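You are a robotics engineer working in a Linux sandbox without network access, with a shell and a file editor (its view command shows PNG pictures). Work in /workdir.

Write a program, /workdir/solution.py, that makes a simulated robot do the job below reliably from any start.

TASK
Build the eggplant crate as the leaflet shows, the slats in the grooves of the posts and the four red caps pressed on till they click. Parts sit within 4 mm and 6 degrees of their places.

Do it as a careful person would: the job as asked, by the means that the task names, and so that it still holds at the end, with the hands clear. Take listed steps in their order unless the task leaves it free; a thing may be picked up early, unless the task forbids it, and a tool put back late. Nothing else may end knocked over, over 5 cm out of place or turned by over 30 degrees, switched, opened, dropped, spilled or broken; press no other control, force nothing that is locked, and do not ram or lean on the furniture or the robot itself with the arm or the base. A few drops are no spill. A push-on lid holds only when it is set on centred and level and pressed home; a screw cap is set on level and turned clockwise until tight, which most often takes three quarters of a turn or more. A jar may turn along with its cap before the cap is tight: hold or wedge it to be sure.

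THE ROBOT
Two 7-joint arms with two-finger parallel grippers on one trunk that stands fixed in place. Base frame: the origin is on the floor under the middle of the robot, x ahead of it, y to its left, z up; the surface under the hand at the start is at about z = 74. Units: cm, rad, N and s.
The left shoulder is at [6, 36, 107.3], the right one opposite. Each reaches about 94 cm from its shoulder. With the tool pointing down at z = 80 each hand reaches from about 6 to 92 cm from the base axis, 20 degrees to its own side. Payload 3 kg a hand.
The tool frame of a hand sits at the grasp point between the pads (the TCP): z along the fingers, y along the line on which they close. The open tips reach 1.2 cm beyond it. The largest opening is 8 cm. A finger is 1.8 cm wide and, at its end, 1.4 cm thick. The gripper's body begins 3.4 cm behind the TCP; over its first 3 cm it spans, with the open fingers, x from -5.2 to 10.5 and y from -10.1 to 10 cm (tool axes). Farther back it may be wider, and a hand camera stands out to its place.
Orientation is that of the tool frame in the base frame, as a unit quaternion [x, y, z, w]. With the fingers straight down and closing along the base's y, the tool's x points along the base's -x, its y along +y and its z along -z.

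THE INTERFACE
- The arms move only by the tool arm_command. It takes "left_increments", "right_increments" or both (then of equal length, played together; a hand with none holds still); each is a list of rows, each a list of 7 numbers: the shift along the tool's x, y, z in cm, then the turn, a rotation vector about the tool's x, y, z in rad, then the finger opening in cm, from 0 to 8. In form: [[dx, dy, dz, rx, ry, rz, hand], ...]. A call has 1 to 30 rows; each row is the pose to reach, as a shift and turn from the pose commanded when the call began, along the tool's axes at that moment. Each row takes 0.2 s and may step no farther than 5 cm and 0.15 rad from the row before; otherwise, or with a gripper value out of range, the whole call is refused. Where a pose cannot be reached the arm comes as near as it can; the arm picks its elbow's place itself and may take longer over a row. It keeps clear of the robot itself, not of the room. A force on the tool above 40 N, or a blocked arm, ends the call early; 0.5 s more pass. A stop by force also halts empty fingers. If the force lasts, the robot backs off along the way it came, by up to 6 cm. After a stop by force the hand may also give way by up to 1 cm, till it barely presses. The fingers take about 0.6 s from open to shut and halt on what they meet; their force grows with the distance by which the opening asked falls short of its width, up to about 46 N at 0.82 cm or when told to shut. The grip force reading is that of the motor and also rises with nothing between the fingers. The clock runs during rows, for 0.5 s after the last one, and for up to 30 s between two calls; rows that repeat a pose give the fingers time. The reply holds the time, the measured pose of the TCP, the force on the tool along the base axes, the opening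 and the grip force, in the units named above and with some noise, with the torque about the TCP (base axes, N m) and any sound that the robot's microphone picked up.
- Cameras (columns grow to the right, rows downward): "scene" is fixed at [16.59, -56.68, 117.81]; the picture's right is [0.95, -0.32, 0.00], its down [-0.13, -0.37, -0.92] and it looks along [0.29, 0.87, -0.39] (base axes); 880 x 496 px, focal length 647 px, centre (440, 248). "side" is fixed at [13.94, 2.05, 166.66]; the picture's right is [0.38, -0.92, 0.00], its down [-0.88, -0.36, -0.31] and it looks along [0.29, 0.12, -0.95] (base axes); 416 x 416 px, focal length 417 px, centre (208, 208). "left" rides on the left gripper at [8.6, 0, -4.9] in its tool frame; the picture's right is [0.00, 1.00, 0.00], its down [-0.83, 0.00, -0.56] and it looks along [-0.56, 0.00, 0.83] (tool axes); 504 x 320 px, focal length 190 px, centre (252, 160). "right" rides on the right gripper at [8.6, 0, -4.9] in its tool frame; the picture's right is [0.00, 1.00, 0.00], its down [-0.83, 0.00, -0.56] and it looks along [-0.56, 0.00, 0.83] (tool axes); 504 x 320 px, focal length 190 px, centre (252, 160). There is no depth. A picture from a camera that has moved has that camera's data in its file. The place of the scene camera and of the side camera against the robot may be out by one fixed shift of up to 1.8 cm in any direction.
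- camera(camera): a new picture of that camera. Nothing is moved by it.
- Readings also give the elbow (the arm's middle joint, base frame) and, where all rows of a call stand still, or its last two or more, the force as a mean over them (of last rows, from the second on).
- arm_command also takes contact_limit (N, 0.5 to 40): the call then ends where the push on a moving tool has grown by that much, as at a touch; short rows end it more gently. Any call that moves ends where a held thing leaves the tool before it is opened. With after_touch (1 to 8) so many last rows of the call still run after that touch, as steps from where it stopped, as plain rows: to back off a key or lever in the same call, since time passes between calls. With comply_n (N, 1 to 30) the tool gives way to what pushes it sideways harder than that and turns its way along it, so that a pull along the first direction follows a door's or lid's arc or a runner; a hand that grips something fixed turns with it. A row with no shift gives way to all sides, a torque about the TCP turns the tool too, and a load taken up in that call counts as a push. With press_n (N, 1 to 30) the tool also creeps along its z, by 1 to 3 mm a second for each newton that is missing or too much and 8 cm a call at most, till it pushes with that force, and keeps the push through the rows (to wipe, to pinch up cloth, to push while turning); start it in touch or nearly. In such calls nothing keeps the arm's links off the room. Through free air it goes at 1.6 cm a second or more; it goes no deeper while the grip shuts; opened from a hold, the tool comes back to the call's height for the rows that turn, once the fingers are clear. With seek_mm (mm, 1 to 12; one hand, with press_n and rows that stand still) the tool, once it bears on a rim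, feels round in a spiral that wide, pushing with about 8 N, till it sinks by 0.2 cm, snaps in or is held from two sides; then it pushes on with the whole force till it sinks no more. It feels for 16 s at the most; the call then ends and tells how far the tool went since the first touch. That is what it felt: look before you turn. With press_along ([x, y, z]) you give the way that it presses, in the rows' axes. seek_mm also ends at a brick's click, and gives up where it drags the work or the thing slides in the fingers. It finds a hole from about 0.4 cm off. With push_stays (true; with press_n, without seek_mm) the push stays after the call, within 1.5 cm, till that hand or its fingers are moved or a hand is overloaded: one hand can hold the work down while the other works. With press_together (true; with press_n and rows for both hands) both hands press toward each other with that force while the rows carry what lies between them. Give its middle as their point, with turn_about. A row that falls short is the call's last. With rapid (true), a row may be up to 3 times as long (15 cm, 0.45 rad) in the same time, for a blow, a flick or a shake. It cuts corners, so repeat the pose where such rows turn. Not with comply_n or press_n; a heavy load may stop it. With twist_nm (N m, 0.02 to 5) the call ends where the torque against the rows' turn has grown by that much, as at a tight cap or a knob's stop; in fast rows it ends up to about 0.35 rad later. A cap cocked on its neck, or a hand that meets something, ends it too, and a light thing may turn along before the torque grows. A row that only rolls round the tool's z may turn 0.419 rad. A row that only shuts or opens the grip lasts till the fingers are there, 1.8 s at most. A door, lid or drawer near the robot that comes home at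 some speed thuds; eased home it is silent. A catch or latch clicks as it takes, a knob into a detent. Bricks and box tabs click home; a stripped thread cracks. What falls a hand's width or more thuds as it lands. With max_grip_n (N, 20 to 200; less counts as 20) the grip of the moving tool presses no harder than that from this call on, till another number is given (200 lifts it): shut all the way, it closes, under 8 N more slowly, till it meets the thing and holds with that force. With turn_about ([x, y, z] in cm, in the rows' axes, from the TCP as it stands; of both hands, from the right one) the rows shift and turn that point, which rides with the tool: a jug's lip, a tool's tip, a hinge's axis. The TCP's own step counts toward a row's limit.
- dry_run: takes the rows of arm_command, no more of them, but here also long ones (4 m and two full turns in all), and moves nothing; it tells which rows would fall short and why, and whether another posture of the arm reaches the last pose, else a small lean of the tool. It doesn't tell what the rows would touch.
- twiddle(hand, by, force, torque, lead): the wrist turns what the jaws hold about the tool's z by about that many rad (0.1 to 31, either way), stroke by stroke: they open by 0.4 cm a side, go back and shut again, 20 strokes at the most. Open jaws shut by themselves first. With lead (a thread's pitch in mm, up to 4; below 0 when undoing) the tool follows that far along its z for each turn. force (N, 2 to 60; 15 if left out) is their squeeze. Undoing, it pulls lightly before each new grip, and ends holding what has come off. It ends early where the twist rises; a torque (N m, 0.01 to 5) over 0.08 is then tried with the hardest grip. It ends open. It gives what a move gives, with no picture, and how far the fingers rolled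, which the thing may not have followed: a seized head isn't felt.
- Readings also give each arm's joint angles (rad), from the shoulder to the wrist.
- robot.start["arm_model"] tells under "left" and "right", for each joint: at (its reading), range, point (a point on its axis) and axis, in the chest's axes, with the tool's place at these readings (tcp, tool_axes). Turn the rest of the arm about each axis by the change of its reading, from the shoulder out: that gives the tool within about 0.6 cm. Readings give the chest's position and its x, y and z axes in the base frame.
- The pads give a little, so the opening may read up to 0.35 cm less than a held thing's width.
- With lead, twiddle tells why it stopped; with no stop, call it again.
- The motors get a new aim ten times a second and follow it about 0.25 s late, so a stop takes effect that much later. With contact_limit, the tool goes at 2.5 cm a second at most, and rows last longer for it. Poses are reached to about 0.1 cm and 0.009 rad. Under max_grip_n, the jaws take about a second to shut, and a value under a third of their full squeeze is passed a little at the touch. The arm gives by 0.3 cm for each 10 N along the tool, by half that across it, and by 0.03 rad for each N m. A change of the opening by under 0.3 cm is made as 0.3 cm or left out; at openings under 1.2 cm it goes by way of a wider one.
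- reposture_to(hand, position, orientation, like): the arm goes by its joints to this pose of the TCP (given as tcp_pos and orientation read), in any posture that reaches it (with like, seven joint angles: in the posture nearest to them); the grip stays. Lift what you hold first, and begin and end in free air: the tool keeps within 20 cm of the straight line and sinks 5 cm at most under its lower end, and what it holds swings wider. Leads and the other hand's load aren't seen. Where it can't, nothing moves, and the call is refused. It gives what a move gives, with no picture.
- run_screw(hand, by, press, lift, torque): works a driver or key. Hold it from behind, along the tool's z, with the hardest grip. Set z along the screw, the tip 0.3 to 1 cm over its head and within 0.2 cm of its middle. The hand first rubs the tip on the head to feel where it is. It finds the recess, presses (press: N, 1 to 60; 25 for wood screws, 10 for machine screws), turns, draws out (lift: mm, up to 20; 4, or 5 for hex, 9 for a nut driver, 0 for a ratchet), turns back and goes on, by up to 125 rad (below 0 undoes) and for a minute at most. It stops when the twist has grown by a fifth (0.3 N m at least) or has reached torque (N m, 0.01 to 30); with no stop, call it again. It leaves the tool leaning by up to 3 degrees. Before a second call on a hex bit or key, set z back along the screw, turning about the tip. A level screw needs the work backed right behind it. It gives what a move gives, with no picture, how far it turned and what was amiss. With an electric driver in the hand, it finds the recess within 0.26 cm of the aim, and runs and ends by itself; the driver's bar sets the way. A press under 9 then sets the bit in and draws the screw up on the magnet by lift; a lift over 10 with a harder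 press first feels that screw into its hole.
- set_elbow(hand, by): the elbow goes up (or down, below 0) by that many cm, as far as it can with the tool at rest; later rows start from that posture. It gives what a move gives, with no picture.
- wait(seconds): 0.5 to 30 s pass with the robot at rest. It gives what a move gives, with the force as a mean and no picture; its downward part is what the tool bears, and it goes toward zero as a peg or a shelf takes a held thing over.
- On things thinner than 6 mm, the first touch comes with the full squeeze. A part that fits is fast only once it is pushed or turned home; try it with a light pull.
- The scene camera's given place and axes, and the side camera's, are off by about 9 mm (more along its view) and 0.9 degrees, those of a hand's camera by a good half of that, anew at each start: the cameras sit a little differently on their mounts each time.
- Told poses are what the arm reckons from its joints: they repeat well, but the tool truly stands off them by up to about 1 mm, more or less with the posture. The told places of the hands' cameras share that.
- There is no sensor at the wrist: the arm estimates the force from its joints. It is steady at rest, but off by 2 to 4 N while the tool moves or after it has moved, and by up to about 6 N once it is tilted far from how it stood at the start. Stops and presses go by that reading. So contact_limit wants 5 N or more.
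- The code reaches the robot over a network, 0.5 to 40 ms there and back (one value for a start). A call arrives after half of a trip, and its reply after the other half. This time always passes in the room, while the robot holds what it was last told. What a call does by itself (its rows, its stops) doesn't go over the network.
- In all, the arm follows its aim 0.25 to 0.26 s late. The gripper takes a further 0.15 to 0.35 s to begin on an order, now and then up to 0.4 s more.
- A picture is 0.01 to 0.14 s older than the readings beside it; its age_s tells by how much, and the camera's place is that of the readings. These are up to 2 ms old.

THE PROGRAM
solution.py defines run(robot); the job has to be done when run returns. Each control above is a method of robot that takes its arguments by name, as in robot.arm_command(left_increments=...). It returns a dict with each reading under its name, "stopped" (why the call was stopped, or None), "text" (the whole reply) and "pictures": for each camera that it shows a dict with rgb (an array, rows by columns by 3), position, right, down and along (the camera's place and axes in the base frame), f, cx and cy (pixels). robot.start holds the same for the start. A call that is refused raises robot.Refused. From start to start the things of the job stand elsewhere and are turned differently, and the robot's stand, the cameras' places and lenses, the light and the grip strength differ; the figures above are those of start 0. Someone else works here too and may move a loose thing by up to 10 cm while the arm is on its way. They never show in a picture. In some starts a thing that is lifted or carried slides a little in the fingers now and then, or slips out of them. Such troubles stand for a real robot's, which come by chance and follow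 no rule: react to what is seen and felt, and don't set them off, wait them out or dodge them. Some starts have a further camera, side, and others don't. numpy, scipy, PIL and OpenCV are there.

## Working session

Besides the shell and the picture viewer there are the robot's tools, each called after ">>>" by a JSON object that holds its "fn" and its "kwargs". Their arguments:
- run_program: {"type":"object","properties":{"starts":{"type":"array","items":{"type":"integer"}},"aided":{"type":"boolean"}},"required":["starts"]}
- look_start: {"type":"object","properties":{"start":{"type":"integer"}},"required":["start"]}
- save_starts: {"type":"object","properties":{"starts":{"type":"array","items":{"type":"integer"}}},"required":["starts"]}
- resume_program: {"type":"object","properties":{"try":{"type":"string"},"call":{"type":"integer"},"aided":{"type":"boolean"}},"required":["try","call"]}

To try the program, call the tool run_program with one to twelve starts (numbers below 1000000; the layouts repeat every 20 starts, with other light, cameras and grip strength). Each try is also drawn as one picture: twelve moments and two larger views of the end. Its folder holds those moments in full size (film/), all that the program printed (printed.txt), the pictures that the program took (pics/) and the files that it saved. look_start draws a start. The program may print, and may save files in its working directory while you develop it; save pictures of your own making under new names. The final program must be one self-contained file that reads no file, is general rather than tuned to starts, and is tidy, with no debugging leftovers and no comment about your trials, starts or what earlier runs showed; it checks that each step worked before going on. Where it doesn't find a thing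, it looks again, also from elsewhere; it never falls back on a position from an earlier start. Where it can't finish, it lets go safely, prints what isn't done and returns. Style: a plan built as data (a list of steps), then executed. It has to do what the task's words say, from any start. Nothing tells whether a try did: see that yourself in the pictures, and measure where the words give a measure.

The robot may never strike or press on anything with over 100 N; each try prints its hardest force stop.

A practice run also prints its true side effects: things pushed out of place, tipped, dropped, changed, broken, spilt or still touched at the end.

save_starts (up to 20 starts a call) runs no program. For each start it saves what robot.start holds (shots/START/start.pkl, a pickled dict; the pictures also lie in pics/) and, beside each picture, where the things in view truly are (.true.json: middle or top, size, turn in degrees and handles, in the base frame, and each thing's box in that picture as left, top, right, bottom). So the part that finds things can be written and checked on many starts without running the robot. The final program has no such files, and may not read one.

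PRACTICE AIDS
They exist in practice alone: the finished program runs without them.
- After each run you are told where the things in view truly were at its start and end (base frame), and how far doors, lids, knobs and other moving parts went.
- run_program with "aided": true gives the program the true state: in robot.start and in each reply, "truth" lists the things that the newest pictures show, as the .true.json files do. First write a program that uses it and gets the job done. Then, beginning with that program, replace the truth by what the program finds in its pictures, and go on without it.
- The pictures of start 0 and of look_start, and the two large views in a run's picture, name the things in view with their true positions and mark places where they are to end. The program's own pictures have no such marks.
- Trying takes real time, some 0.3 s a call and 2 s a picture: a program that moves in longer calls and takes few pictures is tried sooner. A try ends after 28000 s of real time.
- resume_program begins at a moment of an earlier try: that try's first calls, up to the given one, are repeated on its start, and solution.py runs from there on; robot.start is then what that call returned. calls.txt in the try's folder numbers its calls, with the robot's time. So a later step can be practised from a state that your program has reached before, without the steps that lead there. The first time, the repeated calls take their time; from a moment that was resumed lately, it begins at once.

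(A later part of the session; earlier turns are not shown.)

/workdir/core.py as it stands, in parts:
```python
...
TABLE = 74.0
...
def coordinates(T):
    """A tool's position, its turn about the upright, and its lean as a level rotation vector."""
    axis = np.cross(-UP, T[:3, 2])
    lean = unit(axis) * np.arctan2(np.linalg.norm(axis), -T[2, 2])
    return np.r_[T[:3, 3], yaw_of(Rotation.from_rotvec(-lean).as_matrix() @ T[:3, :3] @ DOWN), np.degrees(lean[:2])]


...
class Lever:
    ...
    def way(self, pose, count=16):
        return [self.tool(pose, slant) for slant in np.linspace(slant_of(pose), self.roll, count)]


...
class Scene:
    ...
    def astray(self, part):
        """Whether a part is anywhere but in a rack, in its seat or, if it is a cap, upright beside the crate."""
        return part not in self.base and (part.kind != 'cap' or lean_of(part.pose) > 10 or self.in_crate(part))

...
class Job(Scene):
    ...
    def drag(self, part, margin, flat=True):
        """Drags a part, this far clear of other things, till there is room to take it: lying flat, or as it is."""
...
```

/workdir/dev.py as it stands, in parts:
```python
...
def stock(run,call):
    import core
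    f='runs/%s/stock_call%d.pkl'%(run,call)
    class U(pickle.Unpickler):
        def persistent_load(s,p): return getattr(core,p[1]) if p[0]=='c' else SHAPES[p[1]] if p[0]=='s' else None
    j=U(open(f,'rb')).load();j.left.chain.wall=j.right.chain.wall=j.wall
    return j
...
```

>>> {"fn": "run_program", "kwargs": {"starts": [230,231,232,233,234,235,236,237,238,239,240,241]}}

```text
start 230: the program ran to its end; ended at 996 s after 477 calls; force stops 0; side effects: none; picture: runs/077_start230/film.png
truly, at the start (base frame, cm): crate floor middle [49.2, 14.4, 75.6], turned -86.0 degrees; corner post middle [36.8, 23.3, 80.1], turned -90.0 degrees; corner post middle [36.8, 17.9, 80.1], turned 0.0 degrees; corner post middle [36.8, 12.5, 80.1], turned -90.0 degrees; corner post middle [36.8, 7.1, 80.1], turned 180.0 degrees; long slat middle [46.6, 46.6, 77.0], turned 9.0 degrees; short slat middle [52.2, -3.5, 77.0], turned 32.0 degrees; long slat middle [47.2, 43.2, 77.0], turned 9.0 degrees; short slat middle [54.0, -6.4, 77.0], turned 32.0 degrees; long slat middle [47.7, 39.8, 77.0], turned 9.0 degrees; short slat middle [55.8, -9.3, 77.0], turned 32.0 degrees; long slat middle [48.2, 36.5, 77.0], turned 9.0 degrees; short slat middle [57.6, -12.2, 77.0], turned 32.0 degrees; divider middle [59.3, -15.1, 78.9], turned 32.0 degrees; corner cap middle [26.8, 13.7, 75.0], turned 45.0 degrees; corner cap middle [33.6, 43.1, 74.8], turned 85.0 degrees
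truly, at the end (base frame, cm): crate floor middle [49.1, 14.4, 75.6], turned -86.0 degrees; corner post middle [42.3, 23.5, 80.0], turned -87.0 degrees; corner post middle [43.5, 4.6, 80.0], turned 2.0 degrees; corner post middle [55.9, 5.3, 80.0], turned 94.0 degrees; corner post middle [54.7, 24.3, 80.0], turned -176.0 degrees; long slat middle [55.3, 14.8, 82.4], turned -86.0 degrees; short slat middle [48.6, 23.9, 78.0], turned -176.0 degrees; long slat middle [42.9, 14.1, 82.4], turned -86.0 degrees; short slat middle [49.8, 4.9, 78.0], turned 4.0 degrees; long slat middle [55.3, 14.7, 78.0], turned -87.0 degrees; short slat middle [48.5, 23.9, 82.4], turned 3.0 degrees; long slat middle [42.9, 14.1, 78.0], turned -86.0 degrees; short slat middle [49.7, 4.9, 82.4], turned 3.0 degrees; divider middle [49.1, 14.4, 79.9], turned 4.0 degrees; corner cap middle [43.5, 4.6, 85.6], turned 92.0 degrees; corner cap middle [55.9, 5.3, 85.6], turned 93.0 degrees

start 231: the program ran to its end; ended at 1067 s after 483 calls; force stops 0; side effects: none; picture: runs/077_start231/film.png
truly, at the start (base frame, cm): crate floor middle [68.2, 20.1, 75.6], turned -98.0 degrees; corner post middle [54.2, 27.0, 80.1], turned -88.0 degrees; corner post middle [54.4, 21.6, 80.1], turned 2.0 degrees; corner post middle [54.6, 16.2, 80.1], turned -88.0 degrees; corner post middle [54.7, 10.8, 80.1], turned -178.0 degrees; long slat middle [64.9, 48.3, 77.0], turned 20.0 degrees; short slat middle [66.6, 0.9, 77.0], turned 20.0 degrees; long slat middle [66.0, 45.1, 77.0], turned 20.0 degrees; short slat middle [67.7, -2.3, 77.0], turned 20.0 degrees; long slat middle [67.2, 41.9, 77.0], turned 20.0 degrees; short slat middle [68.9, -5.4, 77.0], turned 20.0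 degrees; long slat middle [68.3, 38.7, 77.0], turned 20.0 degrees; short slat middle [70.1, -8.6, 77.0], turned 20.0 degrees; divider middle [71.3, -11.8, 78.9], turned 20.0 degrees; corner cap middle [49.8, -5.4, 74.8], turned 35.0 degrees; corner cap middle [50.1, 33.8, 74.8], turned 18.0 degrees
truly, at the end (base frame, cm): crate floor middle [68.3, 20.0, 75.6], turned -98.0 degrees; corner post middle [73.2, 9.8, 80.0], turned 82.0 degrees; corner post middle [60.9, 11.5, 80.0], turned -8.0 degrees; corner post middle [63.5, 30.3, 80.0], turned -98.0 degrees; corner post middle [75.8, 28.6, 80.0], turned 172.0 degrees; long slat middle [74.5, 19.2, 82.4], turned -98.0 degrees; short slat middle [69.6, 29.4, 78.0], turned -7.0 degrees; long slat middle [62.2, 20.8, 78.0], turned 82.0 degrees; short slat middle [67.1, 10.6, 78.0], turned -8.0 degrees; long slat middle [74.5, 19.2, 78.0], turned -98.0 degrees; short slat middle [69.6, 29.4, 82.4], turned 172.0 degrees; long slat middle [62.2, 20.9, 82.4], turned 82.0 degrees; short slat middle [67.1, 10.7, 82.4], turned 172.0 degrees; divider middle [68.4, 20.1, 79.9], turned 172.0 degrees; corner cap middle [63.5, 30.3, 85.6], turned -8.0 degrees; corner cap middle [73.2, 9.8, 85.6], turned -8.0 degrees
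Mishap: the short slat slipped out of the fingers

start 232: the program ran to its end; ended at 909 s after 445 calls; force stops 0; side effects: none; picture: runs/077_start232/film.png
truly, at the start (base frame, cm): crate floor middle [51.0, 17.0, 75.6], turned -89.0 degrees; corner post middle [36.5, 24.3, 80.1], turned -85.0 degrees; corner post middle [36.9, 18.9, 80.1], turned 5.0 degrees; corner post middle [37.4, 13.5, 80.1], turned -85.0 degrees; corner post middle [37.8, 8.1, 80.1], turned -175.0 degrees; long slat middle [46.3, 45.4, 77.0], turned -21.0 degrees; short slat middle [46.2, -4.9, 77.0], turned 27.0 degrees; long slat middle [45.0, 42.3, 77.0], turned -21.0 degrees; short slat middle [47.7, -8.0, 77.0], turned 27.0 degrees; long slat middle [43.8, 39.1, 77.0], turned -21.0 degrees; short slat middle [49.3, -11.0, 77.0], turned 27.0 degrees; long slat middle [42.5, 35.9, 77.0], turned -21.0 degrees; short slat middle [50.9, -14.0, 77.0], turned 27.0 degrees; divider middle [52.4, -17.0, 78.9], turned 27.0 degrees; corner cap middle [28.9, 34.8, 74.8], turned 59.0 degrees; corner cap middle [31.4, 18.4, 75.2], turned -85.0 degrees
truly, at the end (base frame, cm): crate floor middle [51.2, 17.0, 75.6], turned -89.0 degrees; corner post middle [44.8, 26.4, 80.0], turned -89.0 degrees; corner post middle [57.6, 7.6, 80.0], turned 91.0 degrees; corner post middle [45.3, 7.3, 80.0], turned 1.0 degrees; corner post middle [57.2, 26.7, 80.0], turned -179.0 degrees; long slat middle [45.1, 16.8, 82.4], turned -89.0 degrees; short slat middle [51.5, 7.5, 78.0], turned 1.0 degrees; long slat middle [57.4, 17.1, 82.4], turned -89.0 degrees; short slat middle [51.1, 26.5, 78.0], turned 1.0 degrees; long slat middle [45.1, 16.8, 78.0], turned -89.0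 degrees; short slat middle [51.5, 7.5, 82.4], turned 1.0 degrees; long slat middle [57.5, 17.1, 78.0], turned -89.0 degrees; short slat middle [51.1, 26.5, 82.4], turned 1.0 degrees; divider middle [51.3, 17.0, 79.9], turned 1.0 degrees; corner cap middle [57.2, 26.7, 85.6], turned 91.0 degrees; corner cap middle [45.3, 7.3, 85.6], turned -88.0 degrees

start 233: the program ran to its end; ended at 853 s after 394 calls; force stops 0; side effects: none; picture: runs/077_start233/film.png
truly, at the start (base frame, cm): crate floor middle [65.4, 25.3, 75.6], turned -91.0 degrees; corner post middle [52.5, 35.2, 80.1], turned -94.0 degrees; corner post middle [52.1, 29.8, 80.1], turned -4.0 degrees; corner post middle [51.7, 24.4, 80.1], turned -94.0 degrees; corner post middle [51.3, 19.0, 80.1], turned 176.0 degrees; long slat middle [59.5, 51.8, 77.0], turned 0.0 degrees; short slat middle [55.0, 6.8, 77.0], turned 3.0 degrees; long slat middle [59.5, 48.4, 77.0], turned 0.0 degrees; short slat middle [55.1, 3.4, 77.0], turned 3.0 degrees; long slat middle [59.5, 45.0, 77.0], turned 0.0 degrees; short slat middle [55.3, 0.0, 77.0], turned 3.0 degrees; long slat middle [59.5, 41.6, 77.0], turned 0.0 degrees; short slat middle [55.5, -3.4, 77.0], turned 3.0 degrees; divider middle [55.7, -6.8, 78.9], turned 3.0 degrees; corner cap middle [56.3, 57.9, 74.8], turned -57.0 degrees; corner cap middle [50.3, 12.2, 74.8], turned 102.0 degrees
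truly, at the end (base frame, cm): crate floor middle [65.6, 25.5, 75.6], turned -92.0 degrees; corner post middle [71.5, 15.8, 80.0], turned 88.0 degrees; corner post middle [59.1, 16.2, 80.0], turned -2.0 degrees; corner post middle [59.7, 35.2, 80.0], turned -92.0 degrees; corner post middle [72.0, 34.9, 80.0], turned 179.0 degrees; long slat middle [59.4, 25.8, 78.0], turned -92.0 degrees; short slat middle [65.8, 35.1, 78.0], turned -1.0 degrees; long slat middle [71.8, 25.4, 78.0], turned -92.0 degrees; short slat middle [65.4, 16.0, 78.0], turned -2.0 degrees; long slat middle [59.4, 25.8, 82.4], turned -92.0 degrees; short slat middle [65.8, 35.1, 82.4], turned -1.0 degrees; long slat middle [71.8, 25.4, 82.4], turned -91.0 degrees; short slat middle [65.4, 16.0, 82.4], turned -2.0 degrees; divider middle [65.6, 25.6, 79.9], turned -2.0 degrees; corner cap middle [71.5, 15.8, 85.6], turned -92.0 degrees; corner cap middle [59.1, 16.2, 85.6], turned 88.0 degrees

start 234: the program ran to its end; ended at 926 s after 426 calls; force stops 0; side effects: none; picture: runs/077_start234/film.png
truly, at the start (base frame, cm): crate floor middle [63.6, 16.5, 75.6], turned -87.0 degrees; corner post middle [50.8, 23.4, 80.1], turned -91.0 degrees; corner post middle [50.8, 18.0, 80.1], turned -1.0 degrees; corner post middle [50.7, 12.6, 80.1], turned -91.0 degrees; corner post middle [50.6, 7.2, 80.1], turned 179.0 degrees; long slat middle [58.3, 41.3, 77.0], turned 1.0 degrees; short slat middle [60.8, -4.3, 77.0], turned 19.0 degrees; long slat middle [58.3, 37.9, 77.0], turned 1.0 degrees; short slat middle [61.9, -7.5, 77.0], turned 19.0 degrees; long slat middle [58.4, 34.5, 77.0], turned 1.0 degrees; short slat middle [63.0, -10.7, 77.0], turned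 19.0 degrees; long slat middle [58.5, 31.1, 77.0], turned 1.0 degrees; short slat middle [64.1, -13.9, 77.0], turned 19.0 degrees; divider middle [65.2, -17.1, 78.9], turned 19.0 degrees; corner cap middle [43.9, 32.6, 74.8], turned 151.0 degrees; corner cap middle [41.7, 24.3, 75.1], turned -118.0 degrees
truly, at the end (base frame, cm): crate floor middle [63.7, 16.4, 75.6], turned -87.0 degrees; corner post middle [70.5, 7.2, 80.0], turned 93.0 degrees; corner post middle [58.1, 6.6, 80.0], turned 2.0 degrees; corner post middle [57.1, 25.6, 80.0], turned -87.0 degrees; corner post middle [69.5, 26.2, 80.0], turned -176.0 degrees; long slat middle [70.0, 16.7, 78.0], turned -87.0 degrees; short slat middle [63.3, 25.9, 78.0], turned 3.0 degrees; long slat middle [57.6, 16.2, 78.0], turned -87.0 degrees; short slat middle [64.3, 6.9, 78.0], turned 3.0 degrees; long slat middle [57.6, 16.1, 82.4], turned -87.0 degrees; short slat middle [63.3, 25.9, 82.4], turned -177.0 degrees; long slat middle [70.0, 16.7, 82.4], turned -87.0 degrees; short slat middle [64.3, 6.9, 82.4], turned -177.0 degrees; divider middle [63.8, 16.4, 79.9], turned -177.0 degrees; corner cap middle [58.1, 6.6, 85.6], turned -178.0 degrees; corner cap middle [70.5, 7.2, 85.6], turned -177.0 degrees

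start 235: the program ran to its end; ended at 1057 s after 463 calls; force stops 0; side effects: none; picture: runs/077_start235/film.png
truly, at the start (base frame, cm): crate floor middle [62.0, 24.8, 75.6], turned -86.0 degrees; corner post middle [46.5, 33.8, 80.1], turned -90.0 degrees; corner post middle [46.5, 28.4, 80.1], turned 0.0 degrees; corner post middle [46.5, 23.0, 80.1], turned -90.0 degrees; corner post middle [46.5, 17.6, 80.1], turned -180.0 degrees; long slat middle [56.0, 51.5, 77.0], turned 1.0 degrees; short slat middle [55.9, 4.7, 77.0], turned -3.0 degrees; long slat middle [56.1, 48.1, 77.0], turned 1.0 degrees; short slat middle [55.7, 1.3, 77.0], turned -3.0 degrees; long slat middle [56.1, 44.7, 77.0], turned 1.0 degrees; short slat middle [55.5, -2.1, 77.0], turned -3.0 degrees; long slat middle [56.2, 41.3, 77.0], turned 1.0 degrees; short slat middle [55.3, -5.5, 77.0], turned -3.0 degrees; divider middle [55.1, -8.9, 78.9], turned -3.0 degrees; corner cap middle [41.3, 47.7, 74.8], turned -45.0 degrees; corner cap middle [54.7, 58.2, 74.8], turned 5.0 degrees
truly, at the end (base frame, cm): crate floor middle [62.0, 24.9, 75.6], turned -86.0 degrees; corner post middle [68.9, 15.8, 80.0], turned 94.0 degrees; corner post middle [56.5, 15.0, 80.0], turned 4.0 degrees; corner post middle [55.1, 33.9, 80.0], turned -86.0 degrees; corner post middle [67.5, 34.8, 80.0], turned -176.0 degrees; long slat middle [55.8, 24.5, 78.0], turned -86.0 degrees; short slat middle [61.4, 34.4, 78.0], turned 3.0 degrees; long slat middle [68.2, 25.3, 78.0], turned -86.0 degrees; short slat middle [62.7, 15.4, 78.0], turned 4.0 degrees; long slat middle [55.8, 24.5, 82.4], turned -86.0 degrees; short slat middle [61.4, 34.4, 82.4], turned 3.0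 degrees; long slat middle [68.2, 25.3, 82.4], turned -86.0 degrees; short slat middle [62.7, 15.3, 82.4], turned 4.0 degrees; divider middle [62.0, 24.9, 79.9], turned 4.0 degrees; corner cap middle [56.5, 15.0, 85.6], turned -86.0 degrees; corner cap middle [68.9, 15.8, 85.6], turned 4.0 degrees

start 236: the program ran to its end; ended at 957 s after 467 calls; force stops 0; side effects: none; picture: runs/077_start236/film.png
truly, at the start (base frame, cm): crate floor middle [63.3, 18.9, 75.6], turned -89.0 degrees; corner post middle [51.5, 28.8, 80.1], turned -90.0 degrees; corner post middle [51.5, 23.4, 80.1], turned 0.0 degrees; corner post middle [51.5, 18.0, 80.1], turned -90.0 degrees; corner post middle [51.5, 12.6, 80.1], turned -180.0 degrees; long slat middle [64.5, 50.7, 77.0], turned 16.0 degrees; short slat middle [57.6, 1.3, 77.0], turned 34.0 degrees; long slat middle [65.5, 47.4, 77.0], turned 16.0 degrees; short slat middle [59.5, -1.6, 77.0], turned 34.0 degrees; long slat middle [66.4, 44.1, 77.0], turned 16.0 degrees; short slat middle [61.3, -4.4, 77.0], turned 34.0 degrees; long slat middle [67.4, 40.9, 77.0], turned 16.0 degrees; short slat middle [63.2, -7.2, 77.0], turned 34.0 degrees; divider middle [65.1, -10.1, 78.9], turned 34.0 degrees; corner cap middle [50.2, 46.6, 74.8], turned 43.0 degrees; corner cap middle [45.1, 7.0, 74.8], turned 51.0 degrees
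truly, at the end (base frame, cm): crate floor middle [63.5, 18.9, 75.6], turned -89.0 degrees; corner post middle [57.2, 28.3, 80.0], turned -90.0 degrees; corner post middle [57.5, 9.2, 80.0], turned 1.0 degrees; corner post middle [69.6, 28.5, 80.0], turned -179.0 degrees; corner post middle [69.9, 9.4, 80.0], turned 91.0 degrees; long slat middle [57.3, 18.6, 82.4], turned -89.0 degrees; short slat middle [63.8, 9.4, 78.0], turned 1.0 degrees; long slat middle [69.7, 19.0, 82.4], turned -89.0 degrees; short slat middle [63.4, 28.4, 78.0], turned 1.0 degrees; long slat middle [57.3, 18.7, 78.0], turned -89.0 degrees; short slat middle [63.8, 9.4, 82.4], turned 1.0 degrees; long slat middle [69.8, 18.9, 78.0], turned -89.0 degrees; short slat middle [63.4, 28.4, 82.4], turned 1.0 degrees; divider middle [63.5, 18.9, 79.9], turned 1.0 degrees; corner cap middle [57.5, 9.2, 85.6], turned 0.0 degrees; corner cap middle [57.2, 28.3, 85.6], turned 90.0 degrees

start 237: the program ran to its end; ended at 984 s after 463 calls; force stops 0; side effects: none; picture: runs/077_start237/film.png
truly, at the start (base frame, cm): crate floor middle [58.9, 15.5, 75.6], turned -92.0 degrees; corner post middle [46.5, 23.8, 80.1], turned -90.0 degrees; corner post middle [46.5, 18.4, 80.1], turned 0.0 degrees; corner post middle [46.5, 13.0, 80.1], turned -90.0 degrees; corner post middle [46.5, 7.6, 80.1], turned -180.0 degrees; long slat middle [55.8, 44.3, 77.0], turned 3.0 degrees; short slat middle [58.7, -0.8, 77.0], turned -10.0 degrees; long slat middle [55.9, 40.9, 77.0], turned 3.0 degrees; short slat middle [58.1, -4.2, 77.0], turned -10.0 degrees; long slat middle [56.1, 37.5, 77.0], turned 3.0 degrees; short slat middle [57.5, -7.5, 77.0], turned -10.0 degrees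; long slat middle [56.2, 34.1, 77.0], turned 3.0 degrees; short slat middle [56.9, -10.8, 77.0], turned -10.0 degrees; divider middle [56.3, -14.2, 78.9], turned -10.0 degrees; corner cap middle [38.7, 31.5, 74.8], turned 159.0 degrees; corner cap middle [39.5, 43.1, 74.8], turned 138.0 degrees
truly, at the end (base frame, cm): crate floor middle [58.9, 15.5, 75.6], turned -92.0 degrees; corner post middle [53.2, 25.3, 80.0], turned -92.0 degrees; corner post middle [52.4, 6.3, 80.0], turned -3.0 degrees; corner post middle [65.5, 24.7, 80.0], turned 178.0 degrees; corner post middle [64.7, 5.8, 80.0], turned 88.0 degrees; long slat middle [52.7, 15.8, 82.4], turned -92.0 degrees; short slat middle [58.5, 6.1, 78.0], turned -3.0 degrees; long slat middle [52.7, 15.8, 78.0], turned -92.0 degrees; short slat middle [59.3, 25.0, 78.0], turned -2.0 degrees; long slat middle [65.2, 15.2, 82.4], turned -93.0 degrees; short slat middle [58.5, 6.1, 82.4], turned -3.0 degrees; long slat middle [65.2, 15.2, 78.0], turned -92.0 degrees; short slat middle [59.3, 25.0, 82.4], turned -3.0 degrees; divider middle [58.9, 15.5, 79.9], turned -2.0 degrees; corner cap middle [65.5, 24.7, 85.6], turned 178.0 degrees; corner cap middle [53.2, 25.3, 85.6], turned 177.0 degrees

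start 238: the program ran to its end; ended at 909 s after 427 calls; force stops 0; side effects: none; picture: runs/077_start238/film.png
truly, at the start (base frame, cm): crate floor middle [66.0, 19.2, 75.6], turned -93.0 degrees; corner post middle [52.6, 29.1, 80.1], turned -96.0 degrees; corner post middle [52.0, 23.7, 80.1], turned -6.0 degrees; corner post middle [51.5, 18.3, 80.1], turned -96.0 degrees; corner post middle [51.0, 13.0, 80.1], turned 174.0 degrees; long slat middle [60.2, 50.7, 77.0], turned -6.0 degrees; short slat middle [50.5, 1.7, 77.0], turned 27.0 degrees; long slat middle [59.8, 47.4, 77.0], turned -6.0 degrees; short slat middle [52.1, -1.3, 77.0], turned 27.0 degrees; long slat middle [59.5, 44.0, 77.0], turned -6.0 degrees; short slat middle [53.6, -4.3, 77.0], turned 27.0 degrees; long slat middle [59.1, 40.6, 77.0], turned -6.0 degrees; short slat middle [55.1, -7.4, 77.0], turned 27.0 degrees; divider middle [56.6, -10.4, 78.9], turned 27.0 degrees; corner cap middle [46.2, 31.2, 75.2], turned -60.0 degrees; corner cap middle [44.7, 22.6, 75.2], turned -28.0 degrees
truly, at the end (base frame, cm): crate floor middle [66.1, 19.3, 75.6], turned -94.0 degrees; corner post middle [71.7, 9.4, 80.0], turned 86.0 degrees; corner post middle [59.2, 10.2, 80.0], turned -3.0 degrees; corner post middle [60.5, 29.2, 80.0], turned -94.0 degrees; corner post middle [72.9, 28.4, 80.0], turned 176.0 degrees; long slat middle [72.2, 18.9, 82.4], turned -94.0 degrees; short slat middle [66.7, 28.8, 78.0], turned -3.0 degrees; long slat middle [59.8, 19.7, 78.0], turned -94.0 degrees; short slat middle [65.5, 9.8, 78.0], turned -4.0 degrees; long slat middle [72.2, 18.9, 78.0], turned -94.0 degrees; short slat middle [66.7, 28.8, 82.4], turned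 -3.0 degrees; long slat middle [59.8, 19.7, 82.4], turned -94.0 degrees; short slat middle [65.5, 9.8, 82.4], turned -4.0 degrees; divider middle [66.0, 19.3, 79.9], turned -4.0 degrees; corner cap middle [59.2, 10.2, 85.6], turned -94.0 degrees; corner cap middle [72.9, 28.4, 85.6], turned -4.0 degrees

start 239: the program ran to its end; ended at 916 s after 419 calls; force stops 0; side effects: none; picture: runs/077_start239/film.png
truly, at the start (base frame, cm): crate floor middle [59.5, 15.0, 75.6], turned -88.0 degrees; corner post middle [46.5, 23.8, 80.1], turned -90.0 degrees; corner post middle [46.5, 18.4, 80.1], turned 0.0 degrees; corner post middle [46.5, 13.0, 80.1], turned -90.0 degrees; corner post middle [46.5, 7.6, 80.1], turned -180.0 degrees; long slat middle [53.2, 41.9, 77.0], turned -5.0 degrees; short slat middle [54.0, -4.7, 77.0], turned 0.0 degrees; long slat middle [52.9, 38.5, 77.0], turned -5.0 degrees; short slat middle [53.9, -8.1, 77.0], turned 0.0 degrees; long slat middle [52.6, 35.1, 77.0], turned -5.0 degrees; short slat middle [53.9, -11.5, 77.0], turned 0.0 degrees; long slat middle [52.3, 31.7, 77.0], turned -5.0 degrees; short slat middle [53.9, -14.9, 77.0], turned 0.0 degrees; divider middle [53.9, -18.3, 78.9], turned 0.0 degrees; corner cap middle [39.3, 28.8, 74.8], turned 166.0 degrees; corner cap middle [42.1, -4.6, 74.8], turned 127.0 degrees
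truly, at the end (base frame, cm): crate floor middle [59.5, 15.1, 75.6], turned -88.0 degrees; corner post middle [53.1, 24.4, 80.0], turned -88.0 degrees; corner post middle [53.6, 5.4, 80.0], turned 3.0 degrees; corner post middle [65.5, 24.7, 80.0], turned -179.0 degrees; corner post middle [66.0, 5.7, 80.0], turned 92.0 degrees; long slat middle [53.4, 15.0, 78.0], turned -89.0 degrees; short slat middle [59.9, 5.6, 78.0], turned 1.0 degrees; long slat middle [65.7, 15.3, 78.0], turned -88.0 degrees; short slat middle [59.3, 24.6, 78.0], turned 1.0 degrees; long slat middle [53.3, 15.0, 82.4], turned -89.0 degrees; short slat middle [59.9, 5.5, 82.4], turned 1.0 degrees; long slat middle [65.7, 15.3, 82.4], turned -88.0 degrees; short slat middle [59.4, 24.6, 82.4], turned 1.0 degrees; divider middle [59.5, 15.1, 79.9], turned 2.0 degrees; corner cap middle [53.6, 5.4, 85.6], turned -178.0 degrees; corner cap middle [66.0, 5.7, 85.6], turned 92.0 degrees

start 240: the program ran to its end; ended at 1066 s after 519 calls; force stops 0; side effects: none; picture: runs/077_start240/film.png
truly, at the start (base frame, cm): crate floor middle [54.3, 16.7, 75.6], turned -86.0 degrees; corner post middle [36.4, 22.7, 80.1], turned -92.0 degrees; corner post middle [36.2, 17.3, 80.1], turned -2.0 degrees; corner post middle [36.1, 11.9, 80.1], turned -92.0 degrees; corner post middle [35.9, 6.5, 80.1], turned 178.0 degrees; long slat middle [45.6, 43.5, 77.0], turned -13.0 degrees; short slat middle [39.7, -1.2, 77.0], turned -5.0 degrees; long slat middle [44.8, 40.2, 77.0], turned -13.0 degrees; short slat middle [39.4, -4.6, 77.0], turned -5.0 degrees; long slat middle [44.0, 36.9, 77.0], turned -13.0 degrees; short slat middle [39.1, -8.0, 77.0], turned -5.0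 degrees; long slat middle [43.3, 33.6, 77.0], turned -13.0 degrees; short slat middle [38.8, -11.3, 77.0], turned -5.0 degrees; divider middle [38.5, -14.7, 78.9], turned -5.0 degrees; corner cap middle [29.8, 19.1, 75.2], turned -141.0 degrees; corner cap middle [29.8, 34.9, 74.8], turned -82.0 degrees
truly, at the end (base frame, cm): crate floor middle [54.5, 16.9, 75.6], turned -86.0 degrees; corner post middle [60.1, 26.9, 80.0], turned -176.0 degrees; corner post middle [48.9, 7.0, 80.0], turned 3.0 degrees; corner post middle [47.7, 26.0, 80.0], turned -86.0 degrees; corner post middle [61.3, 7.8, 80.0], turned 93.0 degrees; long slat middle [48.3, 16.5, 82.4], turned -86.0 degrees; short slat middle [55.2, 7.5, 78.0], turned 4.0 degrees; long slat middle [60.7, 17.4, 82.4], turned -86.0 degrees; short slat middle [53.9, 26.5, 78.0], turned 4.0 degrees; long slat middle [48.3, 16.6, 78.0], turned -87.0 degrees; short slat middle [55.1, 7.5, 82.4], turned 4.0 degrees; long slat middle [60.7, 17.4, 78.0], turned -86.0 degrees; short slat middle [53.9, 26.5, 82.4], turned 4.0 degrees; divider middle [54.5, 17.0, 79.9], turned 4.0 degrees; corner cap middle [48.9, 7.0, 85.6], turned -177.0 degrees; corner cap middle [60.1, 26.9, 85.6], turned -86.0 degrees
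Mishap: the long slat slipped out of the fingers

start 241: the program ran to its end; ended at 1253 s after 619 calls; force stops 0; side effects: none; picture: runs/077_start241/film.png
truly, at the start (base frame, cm): crate floor middle [51.1, 14.4, 75.6], turned -89.0 degrees; corner post middle [38.2, 23.8, 80.1], turned -96.0 degrees; corner post middle [37.6, 18.4, 80.1], turned -6.0 degrees; corner post middle [37.1, 13.0, 80.1], turned -96.0 degrees; corner post middle [36.5, 7.7, 80.1], turned 174.0 degrees; long slat middle [47.9, 45.3, 77.0], turned 11.0 degrees; short slat middle [46.8, -1.6, 77.0], turned -4.0 degrees; long slat middle [48.5, 41.9, 77.0], turned 11.0 degrees; short slat middle [46.5, -5.0, 77.0], turned -4.0 degrees; long slat middle [49.2, 38.6, 77.0], turned 11.0 degrees; short slat middle [46.3, -8.3, 77.0], turned -4.0 degrees; long slat middle [49.8, 35.3, 77.0], turned 11.0 degrees; short slat middle [46.0, -11.7, 77.0], turned -4.0 degrees; divider middle [45.8, -15.1, 78.9], turned -4.0 degrees; corner cap middle [33.7, 32.8, 74.8], turned 101.0 degrees; corner cap middle [29.5, 19.9, 75.2], turned -40.0 degrees
truly, at the end (base frame, cm): crate floor middle [51.3, 14.5, 75.6], turned -89.0 degrees; corner post middle [57.4, 24.2, 80.0], turned -179.0 degrees; corner post middle [45.2, 4.9, 80.0], turned 1.0 degrees; corner post middle [44.9, 24.0, 80.0], turned -89.0 degrees; corner post middle [57.6, 5.1, 80.0], turned 91.0 degrees; long slat middle [45.0, 14.5, 82.4], turned -89.0 degrees; short slat middle [51.5, 5.0, 78.0], turned 1.0 degrees; long slat middle [57.5, 14.7, 82.4], turned -89.0 degrees; short slat middle [51.2, 24.0, 78.0], turned 1.0 degrees; long slat middle [45.1, 14.5, 78.0], turned -89.0 degrees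; short slat middle [51.2, 24.1, 82.4], turned -179.0 degrees; long slat middle [57.5, 14.7, 78.0], turned -89.0 degrees; short slat middle [51.5, 5.0, 82.4], turned -179.0 degrees; divider middle [51.4, 14.6, 79.9], turned 1.0 degrees; corner cap middle [44.9, 24.0, 85.6], turned 91.0 degrees; corner cap middle [57.6, 5.1, 85.6], turned 1.0 degrees
Mishap: the short slat slipped out of the fingers
```

```bash
cd /workdir; cat t121.py | head -30; python t121.py 077 230 231 232 233 234 235 236 237 238 239 240 241; ls runs/077_start230 | head; head -3 runs/077_start230/calls.txt | cut -c1-200; grep -c -i "click\|snap" runs/077_start2*/calls.txt
```

```text
import sys, glob
from PIL import Image, ImageDraw
run=sys.argv[1]; tiles=[]
for s in sys.argv[2:]:
    fs=sorted(glob.glob(f'runs/{run}_start{s}/pics/*.png'), key=lambda f:int(f.split('/')[-1].split('_')[0]))
    fs=[f for f in fs if 'left' in f or 'right' in f][-2:]
    for f in fs:
        t=Image.open(f).convert('RGB'); ImageDraw.Draw(t).text((4,4),s+' '+f.split('/')[-1],fill=(255,255,0)); tiles.append(t)
cols=4; rows=(len(tiles)+cols-1)//cols
out=Image.new('RGB',(504*cols,320*rows))
for i,t in enumerate(tiles): out.paste(t,((i%cols)*504,(i//cols)*320))
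out.save('v/a.png')
calls.txt
film
film.png
pics
printed.txt
solution.py
1 2.8 s arm_command
2 4.9 s arm_command
3 4.9 s camera
runs/077_start230/calls.txt:0
runs/077_start231/calls.txt:0
runs/077_start232/calls.txt:0
runs/077_start233/calls.txt:0
runs/077_start234/calls.txt:0
runs/077_start235/calls.txt:0
runs/077_start236/calls.txt:0
runs/077_start237/calls.txt:0
runs/077_start238/calls.txt:0
runs/077_start239/calls.txt:0
runs/077_start240/calls.txt:0
runs/077_start241/calls.txt:0
```

View /workdir/v/a.png

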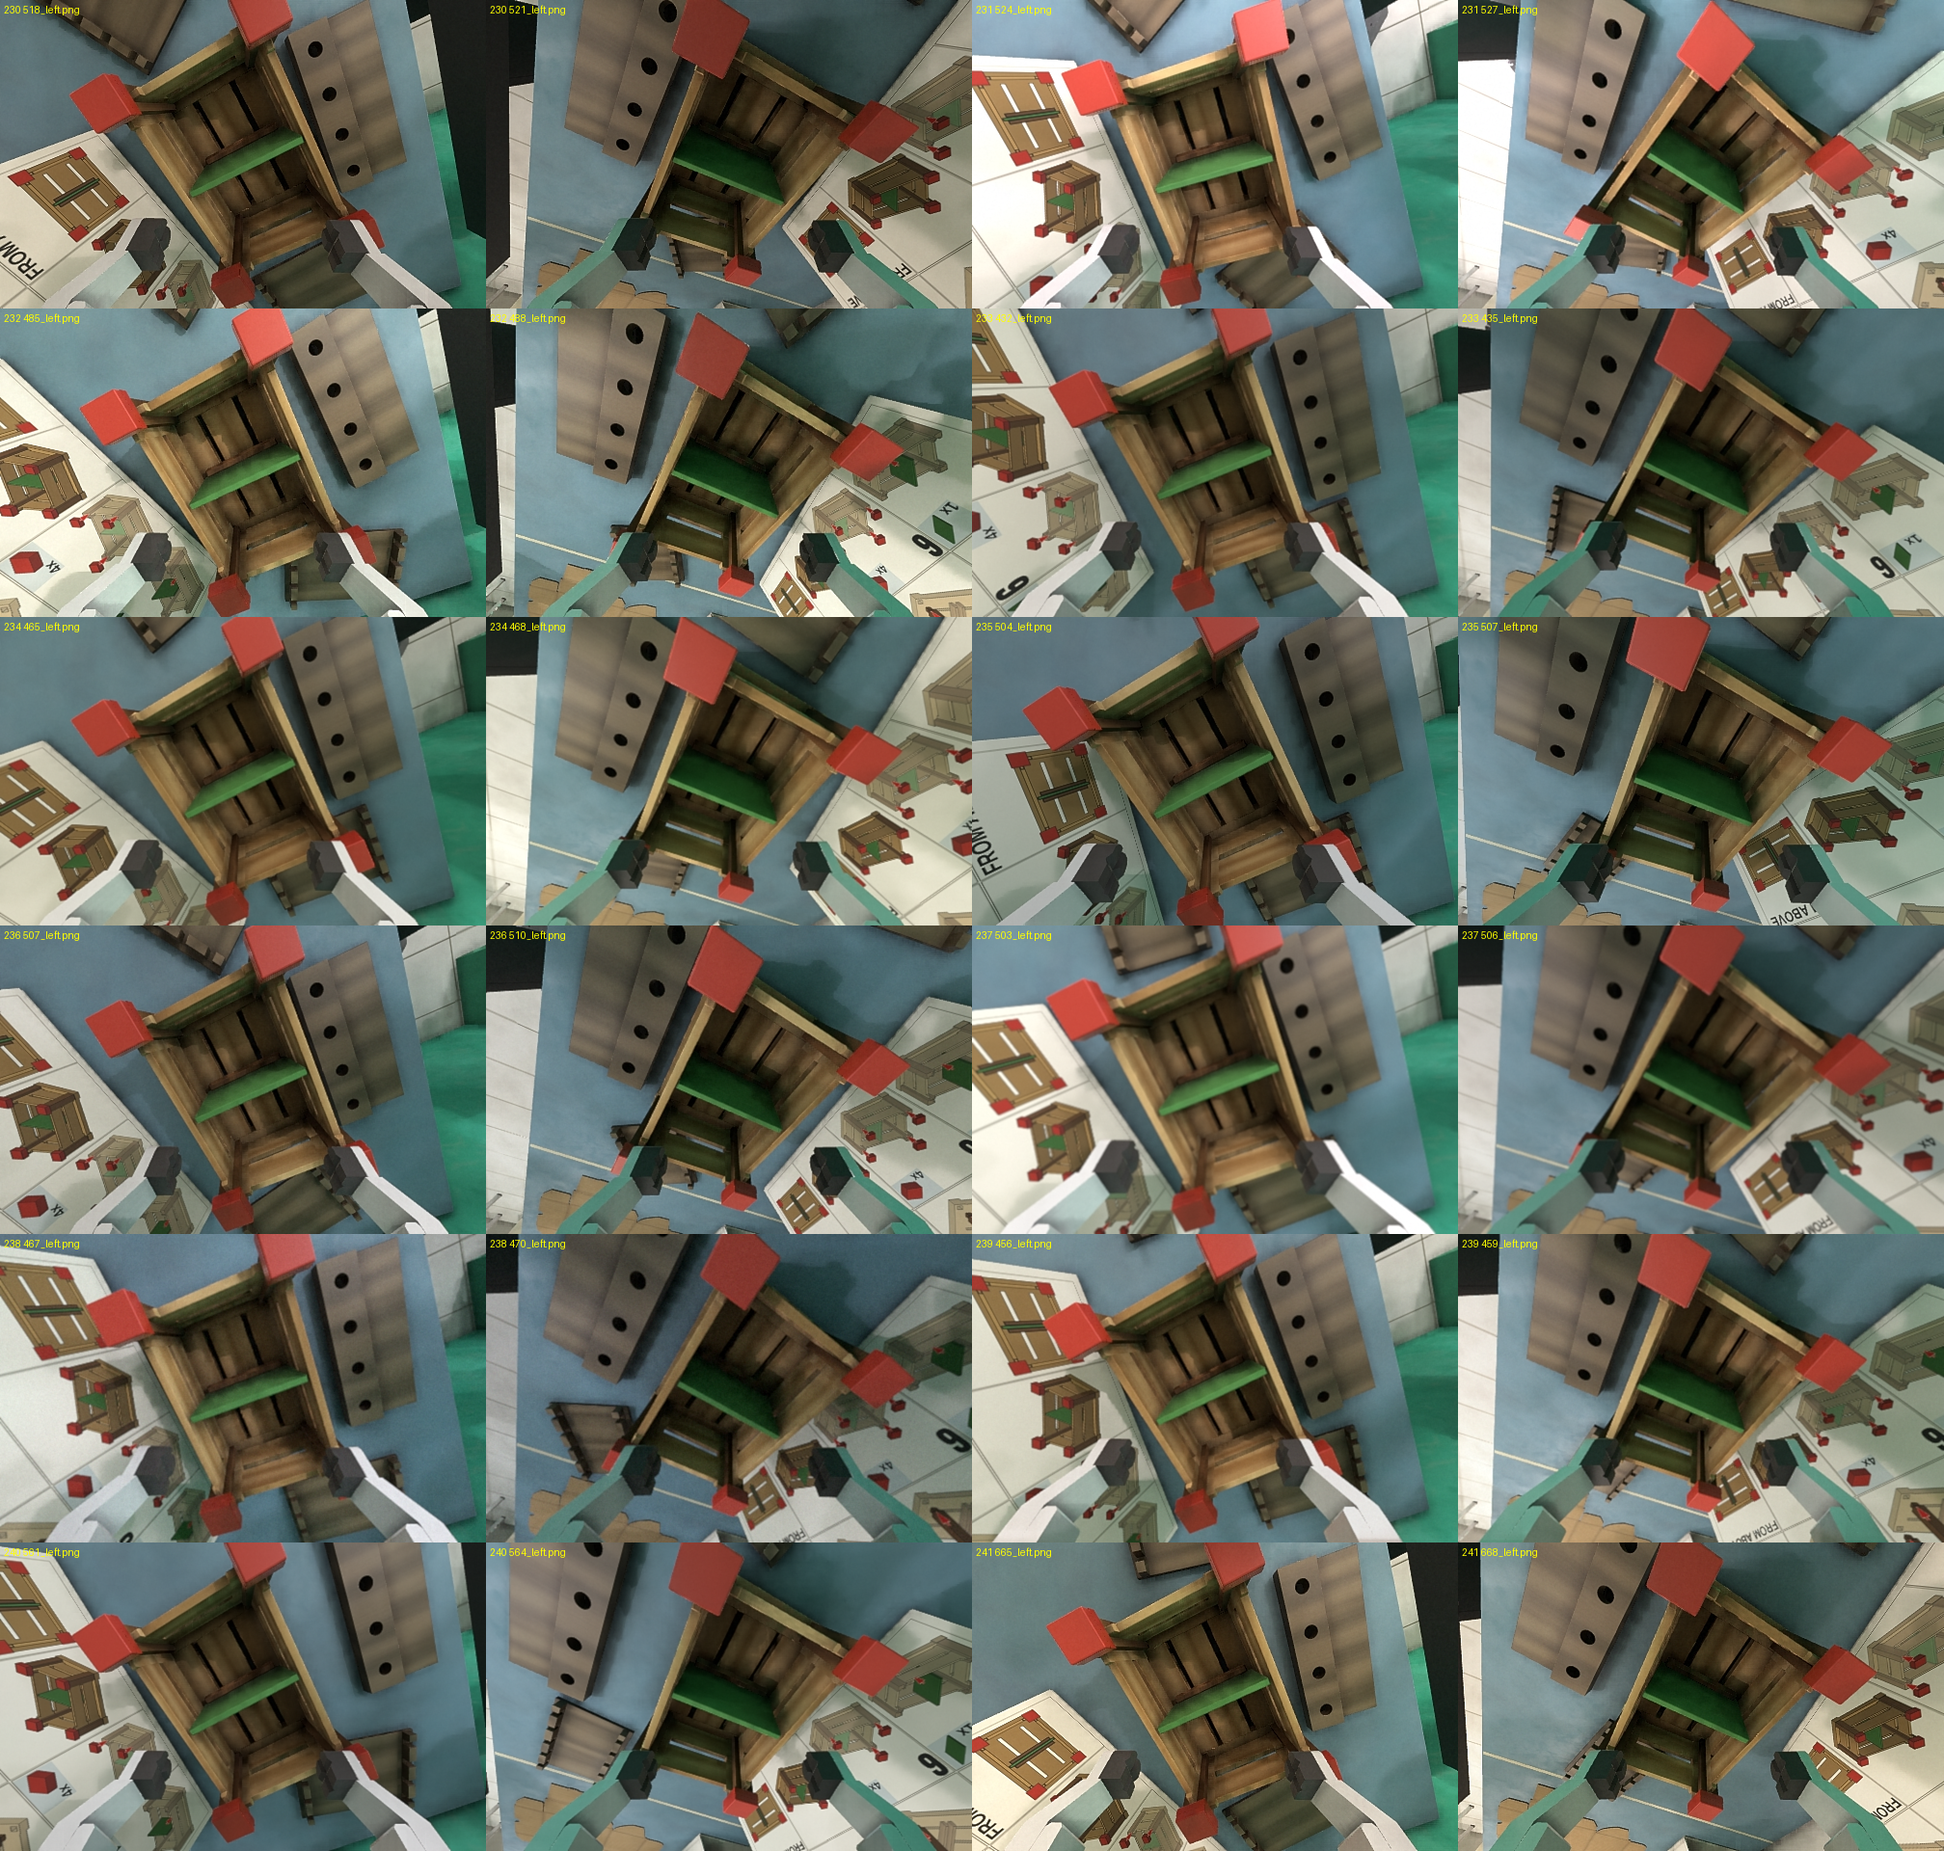

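```bash
cd /workdir && cmp solution.py cand_077.py && cp solution.py good_077.py && ls runs/*/stock_call*.pkl | wc -l && cat > t143.py <<'EOF'
from dev import *
import warnings,glob,re;warnings.simplefilter('ignore')
n=0
for f in sorted(glob.glob('runs/0[4-7]*/stock_call*.pkl'))[::3]:
    run,call=re.findall(r'runs/(.*)/stock_call(\d+)',f)[0]
    try: j=stock(run,int(call))
    except Exception as e: continue
    j.level=TABLE;j.misses=[];j.__dict__.setdefault('edge',44)
    for p in [p for p in j.parts if j.astray(p) and p.kind!='divider'][:1]:
        out=[]
        j.stroke=lambda touch,way,force: out.append((coordinates(touch).round(1).tolist(),way[-1][:2,3].round(1).tolist())) and False
        try: r=j.drag(p,0.5)
        except Exception as e: r=repr(e)
        print(run,call,p.kind,r,out,flush=True);n+=1
    if n>=22: break
EOF
timeout 250 python t143.py > o1.txt 2>&1 &
mkdir -p /tmp/old && cd /tmp/old && cp /workdir/dev.py /workdir/t143.py /workdir/hooks*.py . && cp /workdir/good_067.py core.py && ln -sfn /workdir/runs runs && ln -sfn /workdir/shots shots && timeout 250 python t143.py > /workdir/o0.txt 2>&1; wait; cd /workdir; wc -l o0.txt o1.txt; diff o0.txt o1.txt | cut -c1-200 | head; grep -c True o1.txt; tail -3 o1.txt | cut -c1-200; cmp solution.py good_077.py
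```

```text
594
  5 o0.txt
  5 o1.txt
 10 total
2
051_start173 243 post True [([54.7, 39.3, 77.6, 179.0, 0.0, -0.0], [-2.9, 4.6])]
052_start173 209 post False []
065_start203 618 cap True [([34.3, 24.7, 77.7, 76.7, -19.5, 4.6], [-1.0, -10.6])]
```

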